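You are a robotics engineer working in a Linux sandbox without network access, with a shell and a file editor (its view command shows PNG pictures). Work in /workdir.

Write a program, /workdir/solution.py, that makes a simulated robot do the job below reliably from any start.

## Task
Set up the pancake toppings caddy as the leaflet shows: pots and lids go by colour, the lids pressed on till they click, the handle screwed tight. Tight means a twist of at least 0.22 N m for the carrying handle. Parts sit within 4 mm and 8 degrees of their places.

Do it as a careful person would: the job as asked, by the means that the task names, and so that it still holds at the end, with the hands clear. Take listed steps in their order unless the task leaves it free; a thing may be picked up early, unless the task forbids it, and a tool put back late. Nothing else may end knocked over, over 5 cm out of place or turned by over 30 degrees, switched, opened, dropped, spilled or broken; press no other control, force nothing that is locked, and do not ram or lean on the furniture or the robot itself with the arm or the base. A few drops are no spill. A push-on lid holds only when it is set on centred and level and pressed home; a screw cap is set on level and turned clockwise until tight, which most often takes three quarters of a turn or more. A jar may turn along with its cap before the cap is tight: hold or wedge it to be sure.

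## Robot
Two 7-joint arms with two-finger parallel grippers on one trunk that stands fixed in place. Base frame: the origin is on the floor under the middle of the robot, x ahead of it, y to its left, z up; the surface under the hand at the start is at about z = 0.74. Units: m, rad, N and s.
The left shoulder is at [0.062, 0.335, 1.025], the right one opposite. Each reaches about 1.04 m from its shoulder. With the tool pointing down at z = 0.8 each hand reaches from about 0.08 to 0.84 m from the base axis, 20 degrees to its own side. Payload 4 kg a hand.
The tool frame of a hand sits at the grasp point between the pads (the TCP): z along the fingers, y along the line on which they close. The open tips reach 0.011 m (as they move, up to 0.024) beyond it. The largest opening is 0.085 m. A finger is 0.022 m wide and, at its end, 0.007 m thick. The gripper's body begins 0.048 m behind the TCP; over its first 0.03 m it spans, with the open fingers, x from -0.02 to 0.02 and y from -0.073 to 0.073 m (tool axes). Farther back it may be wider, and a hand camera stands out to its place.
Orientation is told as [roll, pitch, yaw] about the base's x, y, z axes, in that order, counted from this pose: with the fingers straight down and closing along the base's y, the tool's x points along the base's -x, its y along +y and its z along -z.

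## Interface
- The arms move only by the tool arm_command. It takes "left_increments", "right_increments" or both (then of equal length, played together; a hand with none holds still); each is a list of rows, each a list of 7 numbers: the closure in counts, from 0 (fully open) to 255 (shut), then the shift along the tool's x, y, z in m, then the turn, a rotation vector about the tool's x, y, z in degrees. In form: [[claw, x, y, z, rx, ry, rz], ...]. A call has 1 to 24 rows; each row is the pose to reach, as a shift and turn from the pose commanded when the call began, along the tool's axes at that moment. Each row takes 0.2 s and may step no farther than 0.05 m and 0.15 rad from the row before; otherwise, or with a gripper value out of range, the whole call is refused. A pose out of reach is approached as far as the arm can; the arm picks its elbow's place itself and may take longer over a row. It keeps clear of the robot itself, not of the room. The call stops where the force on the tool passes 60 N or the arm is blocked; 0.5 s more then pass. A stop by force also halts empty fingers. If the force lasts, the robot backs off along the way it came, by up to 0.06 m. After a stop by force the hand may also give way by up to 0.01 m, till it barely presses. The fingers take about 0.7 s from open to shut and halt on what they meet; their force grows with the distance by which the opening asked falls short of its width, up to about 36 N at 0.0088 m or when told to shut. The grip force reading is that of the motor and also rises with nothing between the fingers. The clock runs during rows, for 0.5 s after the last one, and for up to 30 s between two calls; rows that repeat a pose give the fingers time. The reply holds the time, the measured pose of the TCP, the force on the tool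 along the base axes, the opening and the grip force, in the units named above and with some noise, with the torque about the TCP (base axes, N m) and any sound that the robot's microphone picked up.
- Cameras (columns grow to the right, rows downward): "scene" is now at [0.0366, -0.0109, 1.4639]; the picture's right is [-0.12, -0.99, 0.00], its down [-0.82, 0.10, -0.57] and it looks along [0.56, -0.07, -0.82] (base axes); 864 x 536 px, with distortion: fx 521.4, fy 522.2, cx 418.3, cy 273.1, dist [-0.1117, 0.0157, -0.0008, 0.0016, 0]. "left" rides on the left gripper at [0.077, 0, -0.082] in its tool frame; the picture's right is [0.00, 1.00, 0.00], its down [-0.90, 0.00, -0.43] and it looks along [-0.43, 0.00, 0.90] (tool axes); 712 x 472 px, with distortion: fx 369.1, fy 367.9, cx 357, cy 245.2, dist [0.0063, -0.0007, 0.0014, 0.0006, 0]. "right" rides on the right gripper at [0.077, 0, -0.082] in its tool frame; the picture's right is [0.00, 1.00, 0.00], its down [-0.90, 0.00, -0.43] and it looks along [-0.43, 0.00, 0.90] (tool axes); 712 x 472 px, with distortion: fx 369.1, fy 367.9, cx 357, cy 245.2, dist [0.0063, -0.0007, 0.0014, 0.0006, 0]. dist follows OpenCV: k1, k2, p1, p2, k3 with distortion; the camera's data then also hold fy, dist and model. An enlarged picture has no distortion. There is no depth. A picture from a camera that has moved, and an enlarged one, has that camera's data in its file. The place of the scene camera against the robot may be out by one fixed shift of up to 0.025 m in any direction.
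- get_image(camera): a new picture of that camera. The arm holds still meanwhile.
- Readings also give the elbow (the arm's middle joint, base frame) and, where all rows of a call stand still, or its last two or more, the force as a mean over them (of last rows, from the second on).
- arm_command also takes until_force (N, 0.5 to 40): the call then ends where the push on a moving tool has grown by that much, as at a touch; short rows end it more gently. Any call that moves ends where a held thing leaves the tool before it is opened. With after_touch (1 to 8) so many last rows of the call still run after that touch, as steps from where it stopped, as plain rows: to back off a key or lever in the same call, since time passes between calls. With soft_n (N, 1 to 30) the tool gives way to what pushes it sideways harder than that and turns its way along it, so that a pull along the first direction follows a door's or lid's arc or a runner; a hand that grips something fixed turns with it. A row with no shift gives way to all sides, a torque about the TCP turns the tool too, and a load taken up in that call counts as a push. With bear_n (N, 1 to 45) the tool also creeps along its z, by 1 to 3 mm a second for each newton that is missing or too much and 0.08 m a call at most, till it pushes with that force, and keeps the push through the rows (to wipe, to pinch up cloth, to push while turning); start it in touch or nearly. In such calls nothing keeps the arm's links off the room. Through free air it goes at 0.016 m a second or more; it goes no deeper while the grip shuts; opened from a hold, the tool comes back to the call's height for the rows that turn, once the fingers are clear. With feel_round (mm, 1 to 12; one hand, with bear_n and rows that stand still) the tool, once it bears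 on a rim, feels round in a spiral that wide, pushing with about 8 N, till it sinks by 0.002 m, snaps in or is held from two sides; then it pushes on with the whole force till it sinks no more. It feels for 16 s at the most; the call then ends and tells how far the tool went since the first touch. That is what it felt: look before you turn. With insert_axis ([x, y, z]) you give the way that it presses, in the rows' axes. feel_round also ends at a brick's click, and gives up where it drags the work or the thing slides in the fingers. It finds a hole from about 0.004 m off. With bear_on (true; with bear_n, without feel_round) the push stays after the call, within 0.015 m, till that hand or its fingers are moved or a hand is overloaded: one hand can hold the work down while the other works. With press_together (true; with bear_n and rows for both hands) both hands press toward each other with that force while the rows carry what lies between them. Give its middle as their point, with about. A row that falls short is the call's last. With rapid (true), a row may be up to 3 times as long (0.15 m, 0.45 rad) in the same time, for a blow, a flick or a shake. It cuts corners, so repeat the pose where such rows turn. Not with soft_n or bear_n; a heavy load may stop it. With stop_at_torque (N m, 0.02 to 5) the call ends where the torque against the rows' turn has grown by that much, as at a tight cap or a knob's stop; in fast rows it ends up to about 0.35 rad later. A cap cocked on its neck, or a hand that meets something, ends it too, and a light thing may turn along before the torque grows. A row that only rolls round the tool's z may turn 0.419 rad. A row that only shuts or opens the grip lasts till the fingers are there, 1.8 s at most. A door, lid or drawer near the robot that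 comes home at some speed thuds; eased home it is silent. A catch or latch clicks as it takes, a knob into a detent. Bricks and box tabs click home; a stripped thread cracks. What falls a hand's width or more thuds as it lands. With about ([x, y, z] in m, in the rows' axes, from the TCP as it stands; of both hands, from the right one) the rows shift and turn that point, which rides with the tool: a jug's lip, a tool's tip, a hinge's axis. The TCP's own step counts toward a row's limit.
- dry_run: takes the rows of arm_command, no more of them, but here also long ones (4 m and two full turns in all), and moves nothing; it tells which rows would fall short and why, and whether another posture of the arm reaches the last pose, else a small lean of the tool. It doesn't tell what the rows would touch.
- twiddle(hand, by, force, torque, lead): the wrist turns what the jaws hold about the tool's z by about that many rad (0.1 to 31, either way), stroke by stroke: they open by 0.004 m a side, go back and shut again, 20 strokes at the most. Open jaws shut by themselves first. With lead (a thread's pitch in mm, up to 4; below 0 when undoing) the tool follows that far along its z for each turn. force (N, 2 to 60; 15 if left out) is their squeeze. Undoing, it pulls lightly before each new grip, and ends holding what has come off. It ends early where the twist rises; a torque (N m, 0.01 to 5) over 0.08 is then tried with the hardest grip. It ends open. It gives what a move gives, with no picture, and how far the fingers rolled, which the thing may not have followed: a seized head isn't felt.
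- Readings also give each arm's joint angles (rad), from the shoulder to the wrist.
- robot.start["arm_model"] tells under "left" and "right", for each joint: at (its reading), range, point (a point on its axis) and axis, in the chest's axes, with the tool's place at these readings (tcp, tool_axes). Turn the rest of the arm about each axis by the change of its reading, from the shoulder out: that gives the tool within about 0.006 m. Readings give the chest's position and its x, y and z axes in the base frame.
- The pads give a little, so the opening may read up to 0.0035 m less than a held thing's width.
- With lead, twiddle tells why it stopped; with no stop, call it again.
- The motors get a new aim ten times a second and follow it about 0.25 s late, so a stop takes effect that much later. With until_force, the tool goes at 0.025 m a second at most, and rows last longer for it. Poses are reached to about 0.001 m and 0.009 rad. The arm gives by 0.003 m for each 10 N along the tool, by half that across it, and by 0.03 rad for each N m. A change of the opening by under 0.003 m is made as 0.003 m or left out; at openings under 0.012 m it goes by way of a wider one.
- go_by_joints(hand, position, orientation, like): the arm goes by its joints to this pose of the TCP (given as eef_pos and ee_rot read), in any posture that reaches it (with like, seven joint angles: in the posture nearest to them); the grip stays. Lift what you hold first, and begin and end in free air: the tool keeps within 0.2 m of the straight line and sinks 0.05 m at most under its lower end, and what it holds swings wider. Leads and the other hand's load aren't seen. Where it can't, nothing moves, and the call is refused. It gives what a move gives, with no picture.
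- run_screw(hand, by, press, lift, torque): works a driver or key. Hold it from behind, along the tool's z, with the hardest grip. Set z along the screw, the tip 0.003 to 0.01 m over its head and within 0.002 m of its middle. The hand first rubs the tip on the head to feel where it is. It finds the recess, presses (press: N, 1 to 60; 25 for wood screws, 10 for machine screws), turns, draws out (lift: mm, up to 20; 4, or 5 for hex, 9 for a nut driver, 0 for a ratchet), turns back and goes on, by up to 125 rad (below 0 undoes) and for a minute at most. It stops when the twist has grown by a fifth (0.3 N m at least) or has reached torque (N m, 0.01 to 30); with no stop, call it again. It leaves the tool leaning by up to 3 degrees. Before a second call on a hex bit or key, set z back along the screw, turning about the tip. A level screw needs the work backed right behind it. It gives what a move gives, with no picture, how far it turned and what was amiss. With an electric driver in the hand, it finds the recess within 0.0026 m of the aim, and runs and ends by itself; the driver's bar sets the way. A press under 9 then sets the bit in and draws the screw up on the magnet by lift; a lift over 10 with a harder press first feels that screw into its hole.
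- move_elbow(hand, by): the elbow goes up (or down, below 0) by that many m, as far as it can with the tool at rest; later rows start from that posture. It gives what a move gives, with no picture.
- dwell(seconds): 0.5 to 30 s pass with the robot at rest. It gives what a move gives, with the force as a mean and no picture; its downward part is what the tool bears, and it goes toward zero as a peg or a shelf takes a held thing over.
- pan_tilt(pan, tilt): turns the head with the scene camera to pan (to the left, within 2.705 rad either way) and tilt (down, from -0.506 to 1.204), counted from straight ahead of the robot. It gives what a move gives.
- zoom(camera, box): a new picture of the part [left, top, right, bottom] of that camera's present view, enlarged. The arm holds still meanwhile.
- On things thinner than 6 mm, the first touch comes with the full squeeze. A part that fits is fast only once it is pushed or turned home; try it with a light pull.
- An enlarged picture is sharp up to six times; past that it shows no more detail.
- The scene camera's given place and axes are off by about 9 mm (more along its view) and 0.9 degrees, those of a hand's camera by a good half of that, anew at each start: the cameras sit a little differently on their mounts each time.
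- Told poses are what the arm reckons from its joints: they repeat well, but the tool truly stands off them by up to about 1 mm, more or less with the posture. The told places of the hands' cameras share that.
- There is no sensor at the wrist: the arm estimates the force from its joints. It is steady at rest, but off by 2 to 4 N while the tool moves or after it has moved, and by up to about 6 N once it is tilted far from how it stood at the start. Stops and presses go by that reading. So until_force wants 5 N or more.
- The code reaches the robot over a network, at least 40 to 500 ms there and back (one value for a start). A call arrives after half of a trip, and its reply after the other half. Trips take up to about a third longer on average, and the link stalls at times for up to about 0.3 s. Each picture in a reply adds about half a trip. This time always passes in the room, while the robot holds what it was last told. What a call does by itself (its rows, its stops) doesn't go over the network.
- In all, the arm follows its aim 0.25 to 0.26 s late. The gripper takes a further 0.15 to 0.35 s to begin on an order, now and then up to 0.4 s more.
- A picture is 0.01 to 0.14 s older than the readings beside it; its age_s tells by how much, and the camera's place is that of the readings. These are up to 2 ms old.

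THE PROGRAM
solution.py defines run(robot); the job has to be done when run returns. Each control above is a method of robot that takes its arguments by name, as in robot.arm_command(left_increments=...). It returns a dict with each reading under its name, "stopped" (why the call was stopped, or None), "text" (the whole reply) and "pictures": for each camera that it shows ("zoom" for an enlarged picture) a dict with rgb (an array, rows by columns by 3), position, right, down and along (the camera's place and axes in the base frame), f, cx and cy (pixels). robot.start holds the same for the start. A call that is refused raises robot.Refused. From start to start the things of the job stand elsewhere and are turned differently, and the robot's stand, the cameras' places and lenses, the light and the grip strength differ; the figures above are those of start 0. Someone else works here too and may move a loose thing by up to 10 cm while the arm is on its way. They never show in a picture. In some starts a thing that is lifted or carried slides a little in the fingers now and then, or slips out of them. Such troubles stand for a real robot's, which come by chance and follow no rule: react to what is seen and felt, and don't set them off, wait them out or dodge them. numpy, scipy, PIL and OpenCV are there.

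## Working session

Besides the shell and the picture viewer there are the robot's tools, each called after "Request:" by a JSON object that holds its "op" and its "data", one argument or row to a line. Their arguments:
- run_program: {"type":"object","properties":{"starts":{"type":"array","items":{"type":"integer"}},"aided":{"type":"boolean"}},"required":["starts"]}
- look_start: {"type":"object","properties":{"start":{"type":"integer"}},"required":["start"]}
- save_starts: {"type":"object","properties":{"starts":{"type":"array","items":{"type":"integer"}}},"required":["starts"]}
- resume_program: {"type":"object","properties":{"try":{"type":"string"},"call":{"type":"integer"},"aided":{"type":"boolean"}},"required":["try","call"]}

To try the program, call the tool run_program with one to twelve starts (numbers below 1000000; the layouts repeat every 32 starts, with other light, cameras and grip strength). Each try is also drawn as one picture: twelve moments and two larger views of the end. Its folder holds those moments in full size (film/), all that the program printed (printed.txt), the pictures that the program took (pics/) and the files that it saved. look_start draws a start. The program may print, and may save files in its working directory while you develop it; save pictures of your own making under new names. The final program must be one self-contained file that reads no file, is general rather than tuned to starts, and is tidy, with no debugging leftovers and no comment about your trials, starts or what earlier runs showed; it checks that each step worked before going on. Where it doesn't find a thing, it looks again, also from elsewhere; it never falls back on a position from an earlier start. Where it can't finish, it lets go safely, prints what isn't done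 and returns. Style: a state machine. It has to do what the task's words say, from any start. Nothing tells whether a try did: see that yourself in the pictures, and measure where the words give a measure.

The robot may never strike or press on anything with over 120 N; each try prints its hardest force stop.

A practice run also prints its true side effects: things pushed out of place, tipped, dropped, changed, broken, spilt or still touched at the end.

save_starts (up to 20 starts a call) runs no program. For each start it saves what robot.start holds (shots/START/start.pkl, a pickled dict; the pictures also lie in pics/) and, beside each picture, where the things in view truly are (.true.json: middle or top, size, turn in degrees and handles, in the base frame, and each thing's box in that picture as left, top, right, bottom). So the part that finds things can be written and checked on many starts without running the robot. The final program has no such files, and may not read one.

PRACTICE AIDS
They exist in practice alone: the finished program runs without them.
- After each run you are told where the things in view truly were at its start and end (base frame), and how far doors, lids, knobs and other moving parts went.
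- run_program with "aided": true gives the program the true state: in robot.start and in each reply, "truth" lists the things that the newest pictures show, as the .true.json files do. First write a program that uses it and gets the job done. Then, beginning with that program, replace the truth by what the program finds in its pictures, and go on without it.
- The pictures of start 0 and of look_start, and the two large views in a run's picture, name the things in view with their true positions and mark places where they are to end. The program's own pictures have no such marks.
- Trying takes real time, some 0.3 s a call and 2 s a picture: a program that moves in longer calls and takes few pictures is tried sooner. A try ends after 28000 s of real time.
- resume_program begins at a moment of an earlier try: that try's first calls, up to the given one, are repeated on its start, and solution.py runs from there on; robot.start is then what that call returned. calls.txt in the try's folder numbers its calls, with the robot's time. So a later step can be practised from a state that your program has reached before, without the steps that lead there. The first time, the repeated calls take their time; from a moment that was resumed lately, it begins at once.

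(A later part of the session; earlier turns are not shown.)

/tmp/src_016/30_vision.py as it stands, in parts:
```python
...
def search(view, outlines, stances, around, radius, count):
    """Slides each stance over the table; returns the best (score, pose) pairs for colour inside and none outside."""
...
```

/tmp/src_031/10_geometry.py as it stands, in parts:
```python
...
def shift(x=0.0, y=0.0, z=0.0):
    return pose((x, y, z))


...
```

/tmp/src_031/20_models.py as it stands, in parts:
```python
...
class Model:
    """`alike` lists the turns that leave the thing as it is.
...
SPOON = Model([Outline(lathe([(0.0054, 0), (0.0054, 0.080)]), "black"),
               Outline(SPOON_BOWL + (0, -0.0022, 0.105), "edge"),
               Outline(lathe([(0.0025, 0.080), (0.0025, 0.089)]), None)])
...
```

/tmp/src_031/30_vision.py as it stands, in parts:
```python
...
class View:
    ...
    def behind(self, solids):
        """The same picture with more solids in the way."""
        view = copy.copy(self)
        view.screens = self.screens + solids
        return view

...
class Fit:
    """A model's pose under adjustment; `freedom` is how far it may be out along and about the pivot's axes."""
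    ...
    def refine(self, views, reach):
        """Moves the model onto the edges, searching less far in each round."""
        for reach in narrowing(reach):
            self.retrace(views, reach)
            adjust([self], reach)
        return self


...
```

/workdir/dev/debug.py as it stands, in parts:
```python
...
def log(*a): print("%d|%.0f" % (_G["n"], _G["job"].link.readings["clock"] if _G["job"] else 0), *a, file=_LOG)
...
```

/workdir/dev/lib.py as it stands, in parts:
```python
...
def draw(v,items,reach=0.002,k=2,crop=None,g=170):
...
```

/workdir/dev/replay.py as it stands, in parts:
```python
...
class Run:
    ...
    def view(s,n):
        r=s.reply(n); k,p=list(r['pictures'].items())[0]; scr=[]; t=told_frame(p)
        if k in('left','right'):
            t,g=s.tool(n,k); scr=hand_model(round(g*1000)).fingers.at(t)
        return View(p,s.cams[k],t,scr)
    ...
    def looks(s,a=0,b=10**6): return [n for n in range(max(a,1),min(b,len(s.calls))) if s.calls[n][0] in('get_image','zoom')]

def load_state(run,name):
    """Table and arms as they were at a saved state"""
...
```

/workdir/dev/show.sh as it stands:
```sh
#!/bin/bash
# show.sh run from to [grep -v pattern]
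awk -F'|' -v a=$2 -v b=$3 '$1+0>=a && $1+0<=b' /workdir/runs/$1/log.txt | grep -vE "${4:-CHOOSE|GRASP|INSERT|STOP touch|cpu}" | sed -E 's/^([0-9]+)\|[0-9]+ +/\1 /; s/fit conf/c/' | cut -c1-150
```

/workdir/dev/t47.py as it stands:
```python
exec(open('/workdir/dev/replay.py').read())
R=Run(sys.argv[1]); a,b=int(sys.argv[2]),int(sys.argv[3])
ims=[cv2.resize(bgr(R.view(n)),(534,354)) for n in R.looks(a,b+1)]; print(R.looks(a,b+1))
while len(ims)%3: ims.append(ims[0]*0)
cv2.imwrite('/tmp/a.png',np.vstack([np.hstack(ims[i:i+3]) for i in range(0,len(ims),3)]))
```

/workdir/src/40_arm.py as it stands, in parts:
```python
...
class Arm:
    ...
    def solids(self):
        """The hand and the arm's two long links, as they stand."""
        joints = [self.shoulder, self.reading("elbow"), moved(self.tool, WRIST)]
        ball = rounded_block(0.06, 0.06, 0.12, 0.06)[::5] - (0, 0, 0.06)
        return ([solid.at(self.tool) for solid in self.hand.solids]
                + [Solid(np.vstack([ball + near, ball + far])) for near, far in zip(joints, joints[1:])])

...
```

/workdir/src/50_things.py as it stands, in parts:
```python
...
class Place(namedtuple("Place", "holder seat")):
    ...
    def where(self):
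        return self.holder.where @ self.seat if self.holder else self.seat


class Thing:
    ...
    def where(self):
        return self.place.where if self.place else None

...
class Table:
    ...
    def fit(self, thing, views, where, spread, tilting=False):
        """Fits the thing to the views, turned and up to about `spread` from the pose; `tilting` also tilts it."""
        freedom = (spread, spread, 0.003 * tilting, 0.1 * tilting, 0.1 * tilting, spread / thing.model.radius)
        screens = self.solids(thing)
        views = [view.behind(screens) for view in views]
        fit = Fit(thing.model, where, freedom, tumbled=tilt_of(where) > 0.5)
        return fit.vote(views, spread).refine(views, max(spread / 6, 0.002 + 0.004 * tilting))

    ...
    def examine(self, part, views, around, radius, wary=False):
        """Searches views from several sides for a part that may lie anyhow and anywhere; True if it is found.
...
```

```bash
cd /workdir; dev/show.sh 031_start16 770 1105 "cand .*(lid|pot)|CHOOSE|cpu|GRASP|INSERT|STOP touch| c leaflet| c spoon rack| c deck|fit conf (leaflet|spoon rack|deck)|cand handle|SURVEY|RECOVER|hold|lean s|calib|fit stay" | cut -c1-135| head -70; grep -c "faces the wrong\|did not click" runs/02[3-9]*/log.txt runs/031*/log.txt | grep -v ":0"
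```

```text
770 RELEASE spoon at (0.2 -2.5 14.4)1.3d F[ 0.1  2.8 -0.5]
776 spin True -140.2 true []
777 APPROACH spoon left cost 3.3 w11 yaw -140 lean 0 final True from (727.3 386.4 809.3) to (674.0 19.4 754.0)
785 TROUBLE the fingers shut to 2 mm
789 cand spoon None 1.00/23@(891.9 -462.0) 0.77/43@(976.9 -462.3) 0.72/43@(939.7 -461.5)
796 exam spoon 0.2 (953.2 -461.9) False []
796 cand spoon 0.2 0.58/137@(895.7 -465.5) 0.62/151@(890.3 -465.5) 0.61/148@(890.1 -465.5)
803 exam spoon 0.06 (956.9 -465.4) False []
803 c spoon 0.44/242 (-12.2 1.2 -0.0)0.3d 
810 exam spoon 0.2 (915.7 -461.4) False []
810 cand spoon 0.2 0.47/167@(877.1 -464.4) 0.47/171@(875.4 -464.5) 0.51/133@(891.8 -464.8)
817 exam spoon 0.06 (938.3 -465.2) False []
817 c spoon 0.37/203 (10.4 -2.5 0.0)3.4d 
825 exam spoon 0.2 (878.4 -462.1) False []
825 cand spoon 0.2 0.61/218@(803.2 -464.7) 0.58/243@(737.1 -464.6) 0.57/221@(811.3 -464.4)
834 exam spoon 0.06 (864.5 -464.8) False []
834 c spoon 0.50/299 (-0.6 -0.2 -0.0)0.4d 
835 PUSH spoon 
838 c spoon 0.41/39 (0.7 2.7 0.0)2.3d 
843 cand spoon None 1.00/22@(894.2 -462.4) 0.72/43@(940.2 -461.9) 0.67/43@(975.9 -461.9)
851 exam spoon 0.2 (955.4 -462.1) False []
851 cand spoon 0.2 0.53/152@(891.3 -464.8) 0.52/142@(899.6 -464.8) 0.57/145@(894.4 -464.8)
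859 exam spoon 0.06 (952.6 -464.6) False []
859 c spoon 0.46/206 (-0.6 -0.5 0.0)0.2d 
860 PUSH spoon 
860 TROUBLE no grip gets it to its place
863 cand spoon None 1.00/23@(891.7 -462.4) 0.79/43@(974.7 -464.0) 0.74/47@(206.6 -460.7)
870 exam spoon 0.2 (953.0 -462.0) True (795.6 -465.0 739.3) 
877 exam spoon 0.06 (795.6 -465.0) False []
877 c spoon 0.61/320 (-2.6 0.4 0.0)0.1d 
878 PUSH spoon 
880 c spoon 0.39/57 (-0.0 0.2 0.0)0.1d 
885 cand spoon None 1.00/22@(900.7 -461.5) 0.77/43@(977.2 -462.7) 0.68/44@(688.1 445.4)
893 exam spoon 0.2 (961.9 -462.1) False []
893 cand spoon 0.2 0.46/146@(892.8 -464.5) 0.38/308@(875.9 -463.4) 0.46/142@(896.5 -464.6)
901 exam spoon 0.06 (954.1 -464.3) False []
901 c spoon 0.27/210 (-1.4 -2.3 -0.0)0.0d 
908 exam spoon 0.2 (915.9 -461.4) False []
908 cand spoon 0.2 0.45/155@(882.3 -465.3) 0.48/133@(890.5 -465.2) 0.42/186@(868.4 -464.8)
915 exam spoon 0.06 (943.5 -464.9) False []
915 c spoon 0.41/218 (0.9 0.0 0.0)0.1d 
923 exam spoon 0.2 (681.3 384.5) True (682.2 424.5 749.9) 
929 exam spoon 0.06 (682.2 424.5) True (682.5 424.0 749.7) 
930 PUSH spoon 
933 c spoon 0.60/77 (-0.3 -5.8 -0.0)0.3d 
938 cand spoon None 0.95/44@(673.8 358.9) 0.96/23@(892.5 -462.1) 0.81/43@(977.5 -463.1)
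945 exam spoon 0.2 (670.8 420.1) True (671.4 419.3 745.4) 
951 exam spoon 0.06 (671.4 419.3) True (671.5 419.1 745.4) 
952 PUSH spoon 
955 c spoon 0.64/111 (0.2 0.3 -0.0)0.5d 
960 cand spoon None 1.00/23@(891.5 -462.0) 0.98/43@(644.5 351.2) 0.77/43@(977.0 -462.8)
967 exam spoon 0.2 (952.7 -461.9) False []
967 cand spoon 0.2 0.62/160@(886.6 -465.5) 0.63/138@(893.5 -465.7) 0.56/294@(809.9 -465.5)
974 exam spoon 0.06 (947.9 -465.1) False []
974 c spoon 0.40/222 (-1.9 -0.2 0.0)0.5d 
983 exam spoon 0.2 (643.1 412.4) True (642.7 410.0 745.4) 
990 exam spoon 0.06 (642.7 410.0) True (642.3 409.8 745.4) 
991 APPROACH spoon left cost 14.3 w11 yaw 94 lean 31 final False from (642.3 409.8 745.4) to (728.4 386.7 748.0)
997 exam spoon 0.06 (642.3 409.8) True (642.6 409.8 745.4) 
1005 c spoon 0.85/113 (-0.0 1.0 -0.0)0.2d 
1014 CARRY spoon held (0.1 0.0 -0.9)0.0d gap 10.9
1024 RELEASE spoon at (0.9 -0.2 0.2)0.2d F[ 2.5 -0.2 -1.5]
1030 spin True -11.2 true []
1031 APPROACH spoon left cost 2.7 w11 yaw 169 lean 12 final True from (728.3 387.2 809.3) to (673.8 19.2 754.0)
1041 CARRY spoon held (0.1 0.0 -0.3)0.0d gap 10.9
1051 RELEASE spoon at (0.9 -0.4 -0.2)0.4d F[-0.5  2.6  0.6]
1058 spin True 2.8 true []
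1058 INSPECT spoon 
1062 END
runs/023_start64/log.txt:5
runs/026_start142/log.txt:1
runs/028_start203/log.txt:1
runs/028_start205/log.txt:1
runs/028_start206/log.txt:3
```

```bash
cd /workdir; python3 dev/t47.py 031_start16 755 790; dev/show.sh 031_start16 755 786 "zzz"
```

```text
[757, 766, 774, 776, 777, 779, 784, 789]
755 CARRY spoon held (-0.2 0.0 -0.2)0.0d gap 10.9
757 hold 
757 fit stay spoon rack 1.00/38 (-0.6 -0.2 0.0)0.0d 
762 INSERT spoon 
763 arm_command STOP touch  
765 lean sank 0.2 h 19.5
766 hold 
767 arm_command     [0.0011, -0.0009, -0.0033] ches
768 arm_command STOP touch  
770 lean sank 1.0 h 14.4
770 RELEASE spoon at (0.2 -2.5 14.4)1.3d F[ 0.1  2.8 -0.5]
776 c spoon rack 0.78/629 (-0.3 -0.3 0.0)0.0d 
776 spin True -140.2 true []
776 CHOOSE spoon 
777 APPROACH spoon left cost 3.3 w11 yaw -140 lean 0 final True from (727.3 386.4 809.3) to (674.0 19.4 754.0)
779 c spoon rack 0.77/411 (0.5 -0.5 0.0)0.1d 
779 GRASP spoon 
784 c spoon rack 0.86/326 (-0.3 0.2 0.0)0.0d 
784 c spoon rack 0.81/740 (0.1 -0.2 0.0)0.0d 
785 TROUBLE the fingers shut to 2 mm
785 RECOVER spoon 
```

View /tmp/a.png

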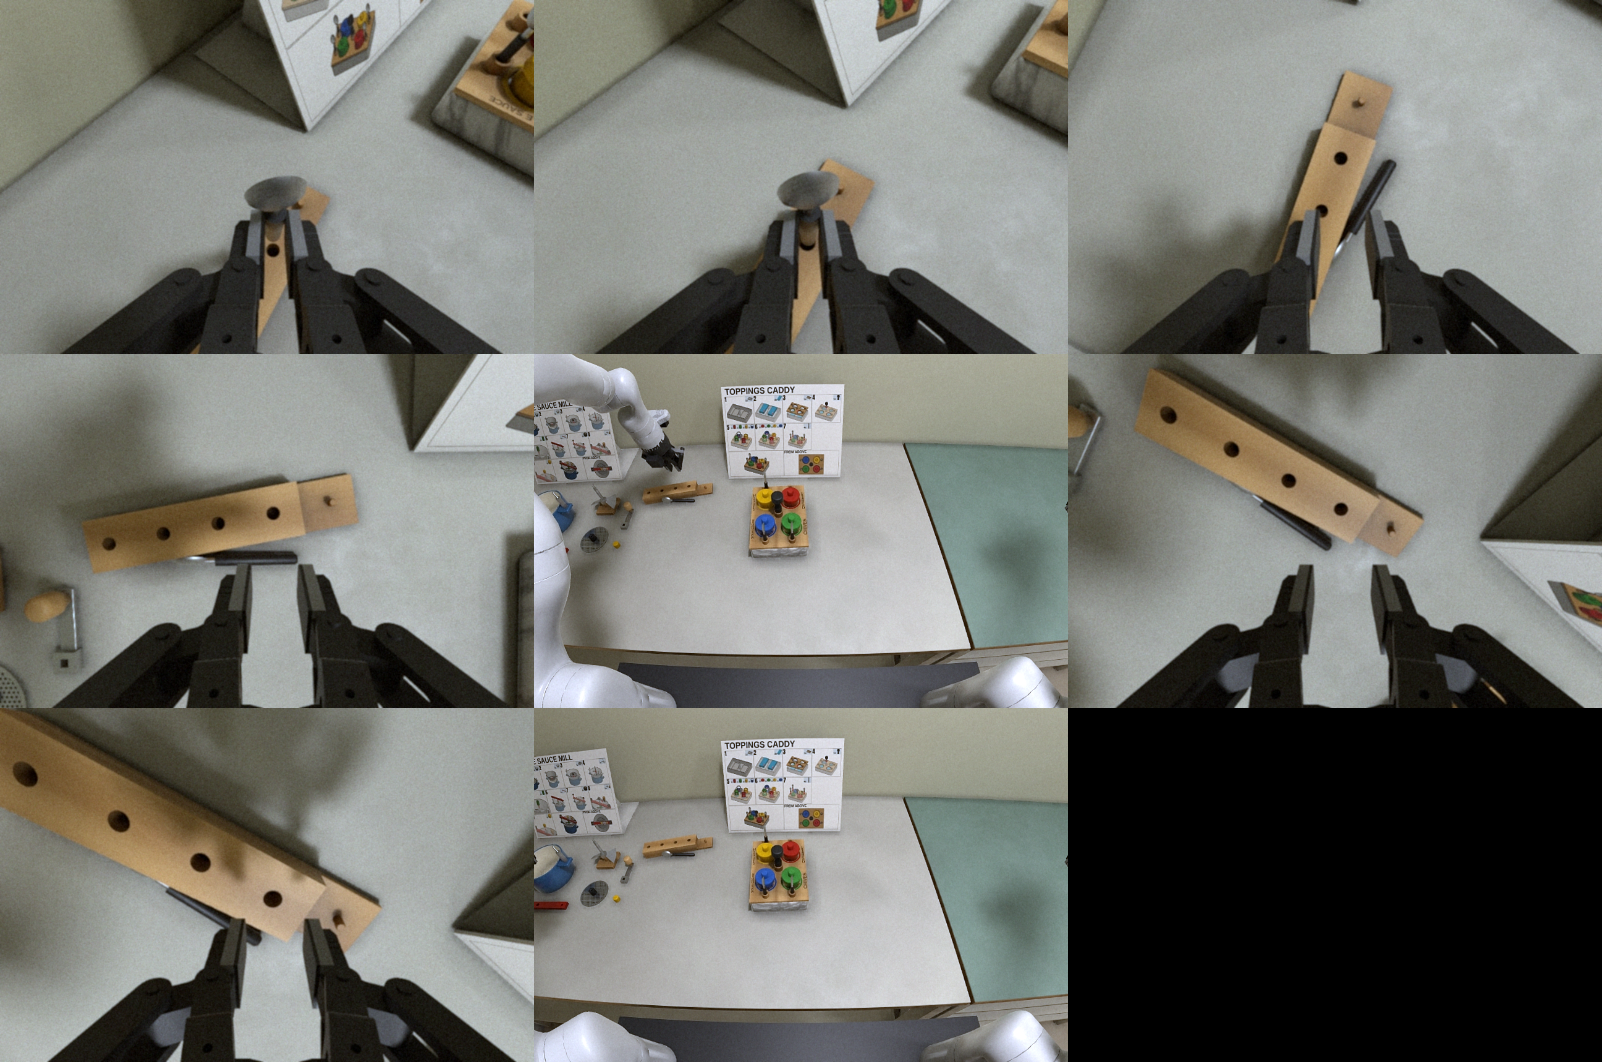

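```bash
cd /workdir; cat > dev/t62.py <<'EOF'
exec(open('/workdir/dev/replay.py').read())
R=Run('031_start16')
t,arms,part=load_state('031_start16','776_choose')
views=[R.view(n).behind(t.solids(part)) for n in (774,776)]
f=Fit(SPOON,part.where,(0.002, 0.002, 0.0003, 0.02, 0.02, 0.3)).refine(views,0.003)
print(f.support,f.in_sight,f.matched,f.merit)
cv2.imwrite('/tmp/a.png',np.hstack([draw(v,[(f.outlines,f.frame)],0.001,k=1.2) for v in views]))
# statistics over real checks
import re
for d in sorted(glob.glob('runs/031*')+glob.glob('runs/028*')):
    name=d.split('/')[1]; R=Run(name); out=[]
    for m in re.finditer(r'^(\d+)\|\d+   spin (True|False)',R.log,re.M):
        n=int(m.group(1))
        if not os.path.exists(f'{d}/state_{n}_choose.pkl'): continue
        t,arms,part=load_state(name,f'{n}_choose')
        if not part.holder: continue
        views=[R.view(k).behind(t.solids(part)) for k in R.looks(0,n+1)[-2:]]
        f=Fit(SPOON,part.where,(0.002, 0.002, 0.0003, 0.02, 0.02, 0.3)).refine(views,0.003)
        g=[Fit(Model([o._replace(colour=o.colour if j==i else None) for j,o in enumerate(SPOON.outlines)]),f.where,np.zeros(6)).refine(views,0.001) for i in (0,1)]
        out.append('%.2f/%d m%.0f[%d/%d %d/%d]'%(f.support,f.in_sight,f.merit,g[0].matched,g[0].in_sight,g[1].matched,g[1].in_sight))
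    print(name,*out)
EOF
python3 dev/t62.py
```

```text
0.6333333333333333 60 38 3.865869035055506
028_start131 0.85/61 m19[4/12 49/49] 0.93/100 m38[22/28 71/72] 0.92/60 m20[3/7 52/53] 0.98/132 m54[59/60 71/72] 0.93/101 m40[24/28 69/72]
028_start200 0.84/58 m17[2/9 46/48] 0.95/104 m38[27/31 72/73] 0.88/59 m20[5/9 48/50] 0.87/52 m17[3/8 43/43]
028_start201 0.86/64 m19[2/10 54/54] 0.87/63 m20[1/9 54/54] 0.82/60 m16[1/10 46/49] 0.91/56 m21[12/17 39/39]
028_start203 0.94/113 m40[24/31 80/81] 0.96/107 m46[25/29 78/78] 0.97/112 m48[28/31 81/81]
028_start205 0.96/108 m43[29/31 76/77] 0.94/107 m38[27/31 74/76] 0.93/105 m39[27/31 72/74] 0.94/101 m38[26/28 69/73]
028_start206 0.90/63 m23[14/20 43/43] 0.88/116 m35[29/34 73/82] 0.90/115 m38[25/33 77/82] 0.94/63 m24[5/8 54/55] 0.90/115 m36[26/34 78/81]
031_start16 0.96/98 m38[23/27 70/70] 0.96/95 m40[24/27 67/68] 0.97/93 m39[20/23 70/70] 0.63/60 m4[14/18 22/42] 0.90/63 m24[18/23 39/40] 0.96/96 m39[22/26 69/70]
031_start17 0.91/97 m31[21/28 68/69] 0.95/96 m33[24/28 68/69] 0.86/58 m18[0/6 51/52] 0.89/56 m16[1/4 49/52]
031_start18 0.90/104 m35[27/31 68/73] 0.89/103 m35[25/30 68/73] 0.96/105 m37[27/31 73/74] 0.86/63 m18[5/14 49/49]
031_start19
031_start20 0.83/66 m17[6/14 49/52] 0.85/65 m19[3/14 52/52] 0.85/68 m21[11/22 47/47] 0.85/66 m20[10/15 47/50]
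031_start21
```

View /tmp/a.png

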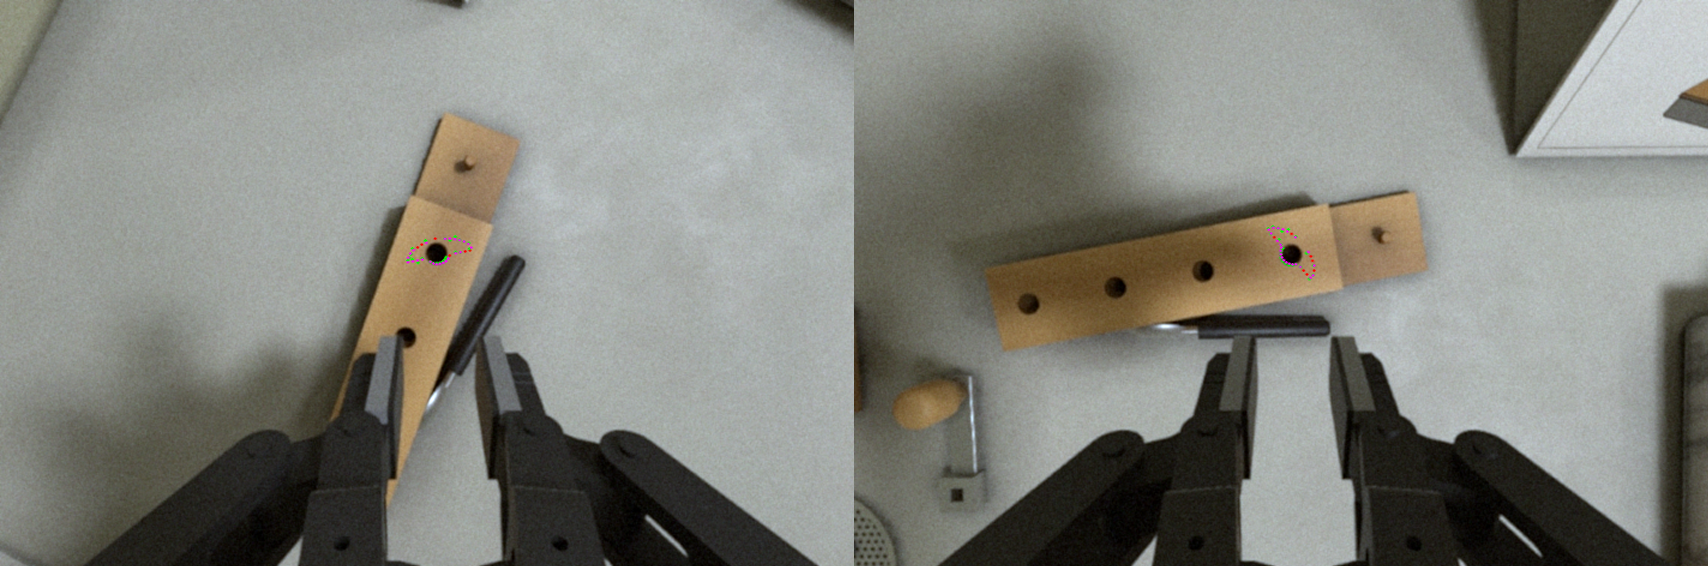

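```bash
cd /workdir; python3 - <<'EOF'
import re,glob
for f in sorted(glob.glob('runs/0[23]*/log.txt')):
    L=open(f).read().split('\n'); n=0; s=[]
    for i,l in enumerate(L):
        if re.search(r'exam spoon 0.2 .* True',l): n+=1
        m=re.search(r'^(\d+).*cand spoon 0.2 ([\d.]+)/(\d+)@\(([-\d. ]+)\)(\S*\([^)]*\))?',l)
        if m and float(m.group(2))>=0.45: s.append(m.group(1)+':'+m.group(2)+'@'+m.group(4)+(m.group(5) or ''))
    if n or s: print(f.split('/')[1],n,s[:4])
EOF
cat dev/t53.py
```

```text
022_start35 5 []
022_start37 1 []
022_start39 3 []
022_start46 1 []
023_start79 1 []
028_start203 8 []
028_start206 1 []
030_start192 6 []
030_start194 5 []
030_start196 7 []
030_start199 7 []
031_start16 7 ['495:0.60@812.4 -465.0', '583:0.55@887.5 -464.8', '600:0.61@897.4 -464.9', '796:0.58@895.7 -465.5']
exec(open('/workdir/dev/replay.py').read())
R=Run(sys.argv[1]); h=sys.argv[4]
for n in range(int(sys.argv[2]),int(sys.argv[3])+1):
    c,k,r=R.calls[n]
    if c!='arm_command': continue
    t,g=R.tool(n,h); pts=moved(t,hand_model(round(g*1000)).skin); low=pts[pts[:,2]<pts[:,2].min()+0.001].mean(0)
    print(n,len(list(k.values())[0]),k.get('until_force'),desc(t),'low',np.round(low*1000,1),'gap %.1f'%(g*1000),'F',r[h+'_ft_force'],(r['stopped'] or '')[:50])
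```

```bash
cd /workdir; cat > dev/t63.py <<'EOF'
exec(open('/workdir/dev/replay.py').read())
import re,time
def shifted(fit,views,s): return Fit(SPOON,fit.where@shift(z=s),np.zeros(6),tumbled=True).refine(views,0.001)
for name in sys.argv[1:]:
    R=Run(name); d='runs/'+name
    sts=sorted((int(f.split('_')[-2]),f.split('state_')[1][:-4]) for f in glob.glob(d+'/state_*'))
    for m in list(re.finditer(r'^(\d+)\|\d+   exam spoon 0.2 \(([-\d. ]+)\) True \(([-\d. ]+)\) ?(.*)',R.log,re.M))[:7]:
        n=int(m.group(1)); st=[s for k,s in sts if k<n][-1]
        t,arms,part=load_state(name,st)
        if part is None or part.model is not SPOON: part=next(p for p in t.parts[-4:] if not p.done)
        part.place=None
        views=[R.view(k) for k in R.looks(0,n+1)[-3:]]
        ok=t.examine(part,views,np.array(m.group(2).split(),float)/1000,0.2,False)
        if not ok or part.holder: print(name,n,ok,'hole'); continue
        views=[v.behind(t.solids(part)) for v in views]
        f=Fit(SPOON,part.where,(0.003,0.003,0.003,.05,.05,.3),tumbled=True).refine(views,0.002)
        print(name,n,mm_(part.middle) if 0 else np.round(part.middle*1000),m.group(4)[:22],'%.2f/%d m%.0f'%(f.support,f.in_sight,f.merit),*['%.2f'%shifted(f,views,s).share for s in(-0.06,-0.04,0.04,0.06)],flush=True)
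EOF
(python3 dev/t63.py 031_start16 028_start203 022_start35 > /tmp/o1.txt 2>&1 &  python3 dev/t63.py 030_start192 030_start196 030_start199 > /tmp/o2.txt 2>&1; wait); cat /tmp/o1.txt /tmp/o2.txt
```

```text
031_start16 614 [460. 201. 745.]  0.73/230 m59 0.28 0.43 0.41 0.27
031_start16 685 [461. 332. 745.]  0.73/226 m60 0.29 0.40 0.38 0.29
031_start16 726 [458. 328. 745.]  0.75/226 m60 0.31 0.37 0.41 0.26
031_start16 870 [ 796. -465.  739.]  0.59/250 m23 0.45 0.48 0.53 0.45
031_start16 923 [682. 424. 750.]  0.75/181 m41 0.28 0.37 0.51 0.40
031_start16 945 [671. 419. 745.]  0.79/225 m64 0.28 0.45 0.44 0.31
031_start16 983 [643. 410. 745.]  0.84/230 m75 0.30 0.43 0.41 0.28
028_start203 599 [435.  56. 754.] C(-143.2 5.5 -58.1) ti 0.69/91 m20 0.24 0.37 0.61 0.46
028_start203 653 [433.  54. 751.] C(42.6 67.2 -64.1) til 0.79/77 m21 0.23 0.37 0.71 0.64
028_start203 670 [432.  55. 750.] C(36.2 66.0 -61.9) til 0.81/86 m24 0.62 0.78 0.30 0.21
028_start203 689 [434.  55. 754.] C(34.6 65.1 -60.9) til 0.79/80 m24 0.24 0.40 0.67 0.64
028_start203 708 [433.  55. 752.] C(34.8 64.7 -63.4) til 0.81/81 m25 0.21 0.33 0.71 0.66
028_start203 727 [434.  56. 754.] C(35.4 65.7 -60.7) til 0.80/82 m26 0.26 0.45 0.62 0.57
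028_start203 746 [437.  56. 755.] C(37.6 66.1 -60.2) til 0.82/82 m23 0.22 0.36 0.68 0.61
022_start35 520 [677. 187. 745.] C(0.6 0.2 -0.6) tilt 9 0.84/125 m40 0.31 0.49 0.34 0.19
022_start35 593 [538. 242. 745.] C(0.5 0.5 -0.6) tilt 9 0.82/244 m72 0.27 0.42 0.32 0.17
022_start35 635 [541. 243. 745.] C(0.6 0.5 -0.6) tilt 9 0.76/244 m65 0.28 0.44 0.29 0.18
022_start35 677 [542. 246. 745.] C(-0.1 1.2 -0.6) tilt  0.72/243 m62 0.28 0.42 0.26 0.15
022_start35 719 [544. 250. 745.] C(0.6 2.0 -0.6) tilt 9 0.78/245 m65 0.24 0.39 0.33 0.19
030_start192 102 True hole
030_start192 176 True hole
030_start192 249 [679. 115. 745.] C(0.3 -1.4 -0.6) tilt  0.87/238 m86 0.31 0.48 0.41 0.28
030_start192 294 [680. 115. 745.] C(0.6 -1.4 -0.6) tilt  0.89/238 m87 0.33 0.46 0.41 0.24
030_start192 339 [679. 114. 745.] C(0.2 -1.8 -0.6) tilt  0.91/238 m93 0.32 0.46 0.41 0.23
030_start192 462 [ 665. -146.  745.] C(-1.5 0.7 -0.6) tilt  0.91/176 m67 0.22 0.39 0.34 0.22
030_start196 136 True hole
030_start196 206 True hole
030_start196 275 [ 348. -241.  804.] C(-1.0 -0.6 0.6) tilt  0.82/226 m61 0.31 0.48 0.18 0.09
030_start196 300 [ 348. -241.  804.] C(-1.1 -0.7 0.7) tilt  0.83/224 m61 0.31 0.48 0.19 0.09
030_start196 325 [ 348. -241.  804.] C(-0.7 -0.7 1.1) tilt  0.80/227 m59 0.30 0.47 0.19 0.08
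030_start196 350 [ 348. -241.  804.] C(-1.0 -0.9 0.6) tilt  0.81/226 m60 0.31 0.46 0.19 0.08
030_start196 375 [ 348. -241.  804.] C(-0.8 -0.7 0.8) tilt  0.80/226 m59 0.29 0.46 0.20 0.09
030_start199 108 True hole
030_start199 176 True hole
030_start199 247 [432. 184. 745.] C(0.1 -0.0 -0.6) tilt  0.78/232 m67 0.26 0.43 0.30 0.20
030_start199 298 [636. 387. 745.] C(-0.3 1.0 -0.6) tilt  0.78/235 m64 0.24 0.40 0.34 0.21
030_start199 337 [570. 340. 745.] C(-0.1 1.2 -0.6) tilt  0.86/231 m78 0.25 0.41 0.33 0.20
030_start199 450 [394. -11. 803.] C(-0.3 -1.1 1.2) tilt  0.76/236 m59 0.27 0.43 0.25 0.11
030_start199 485 [413.  12. 803.] C(-0.6 -0.2 0.9) tilt  0.79/231 m63 0.29 0.42 0.30 0.18
```

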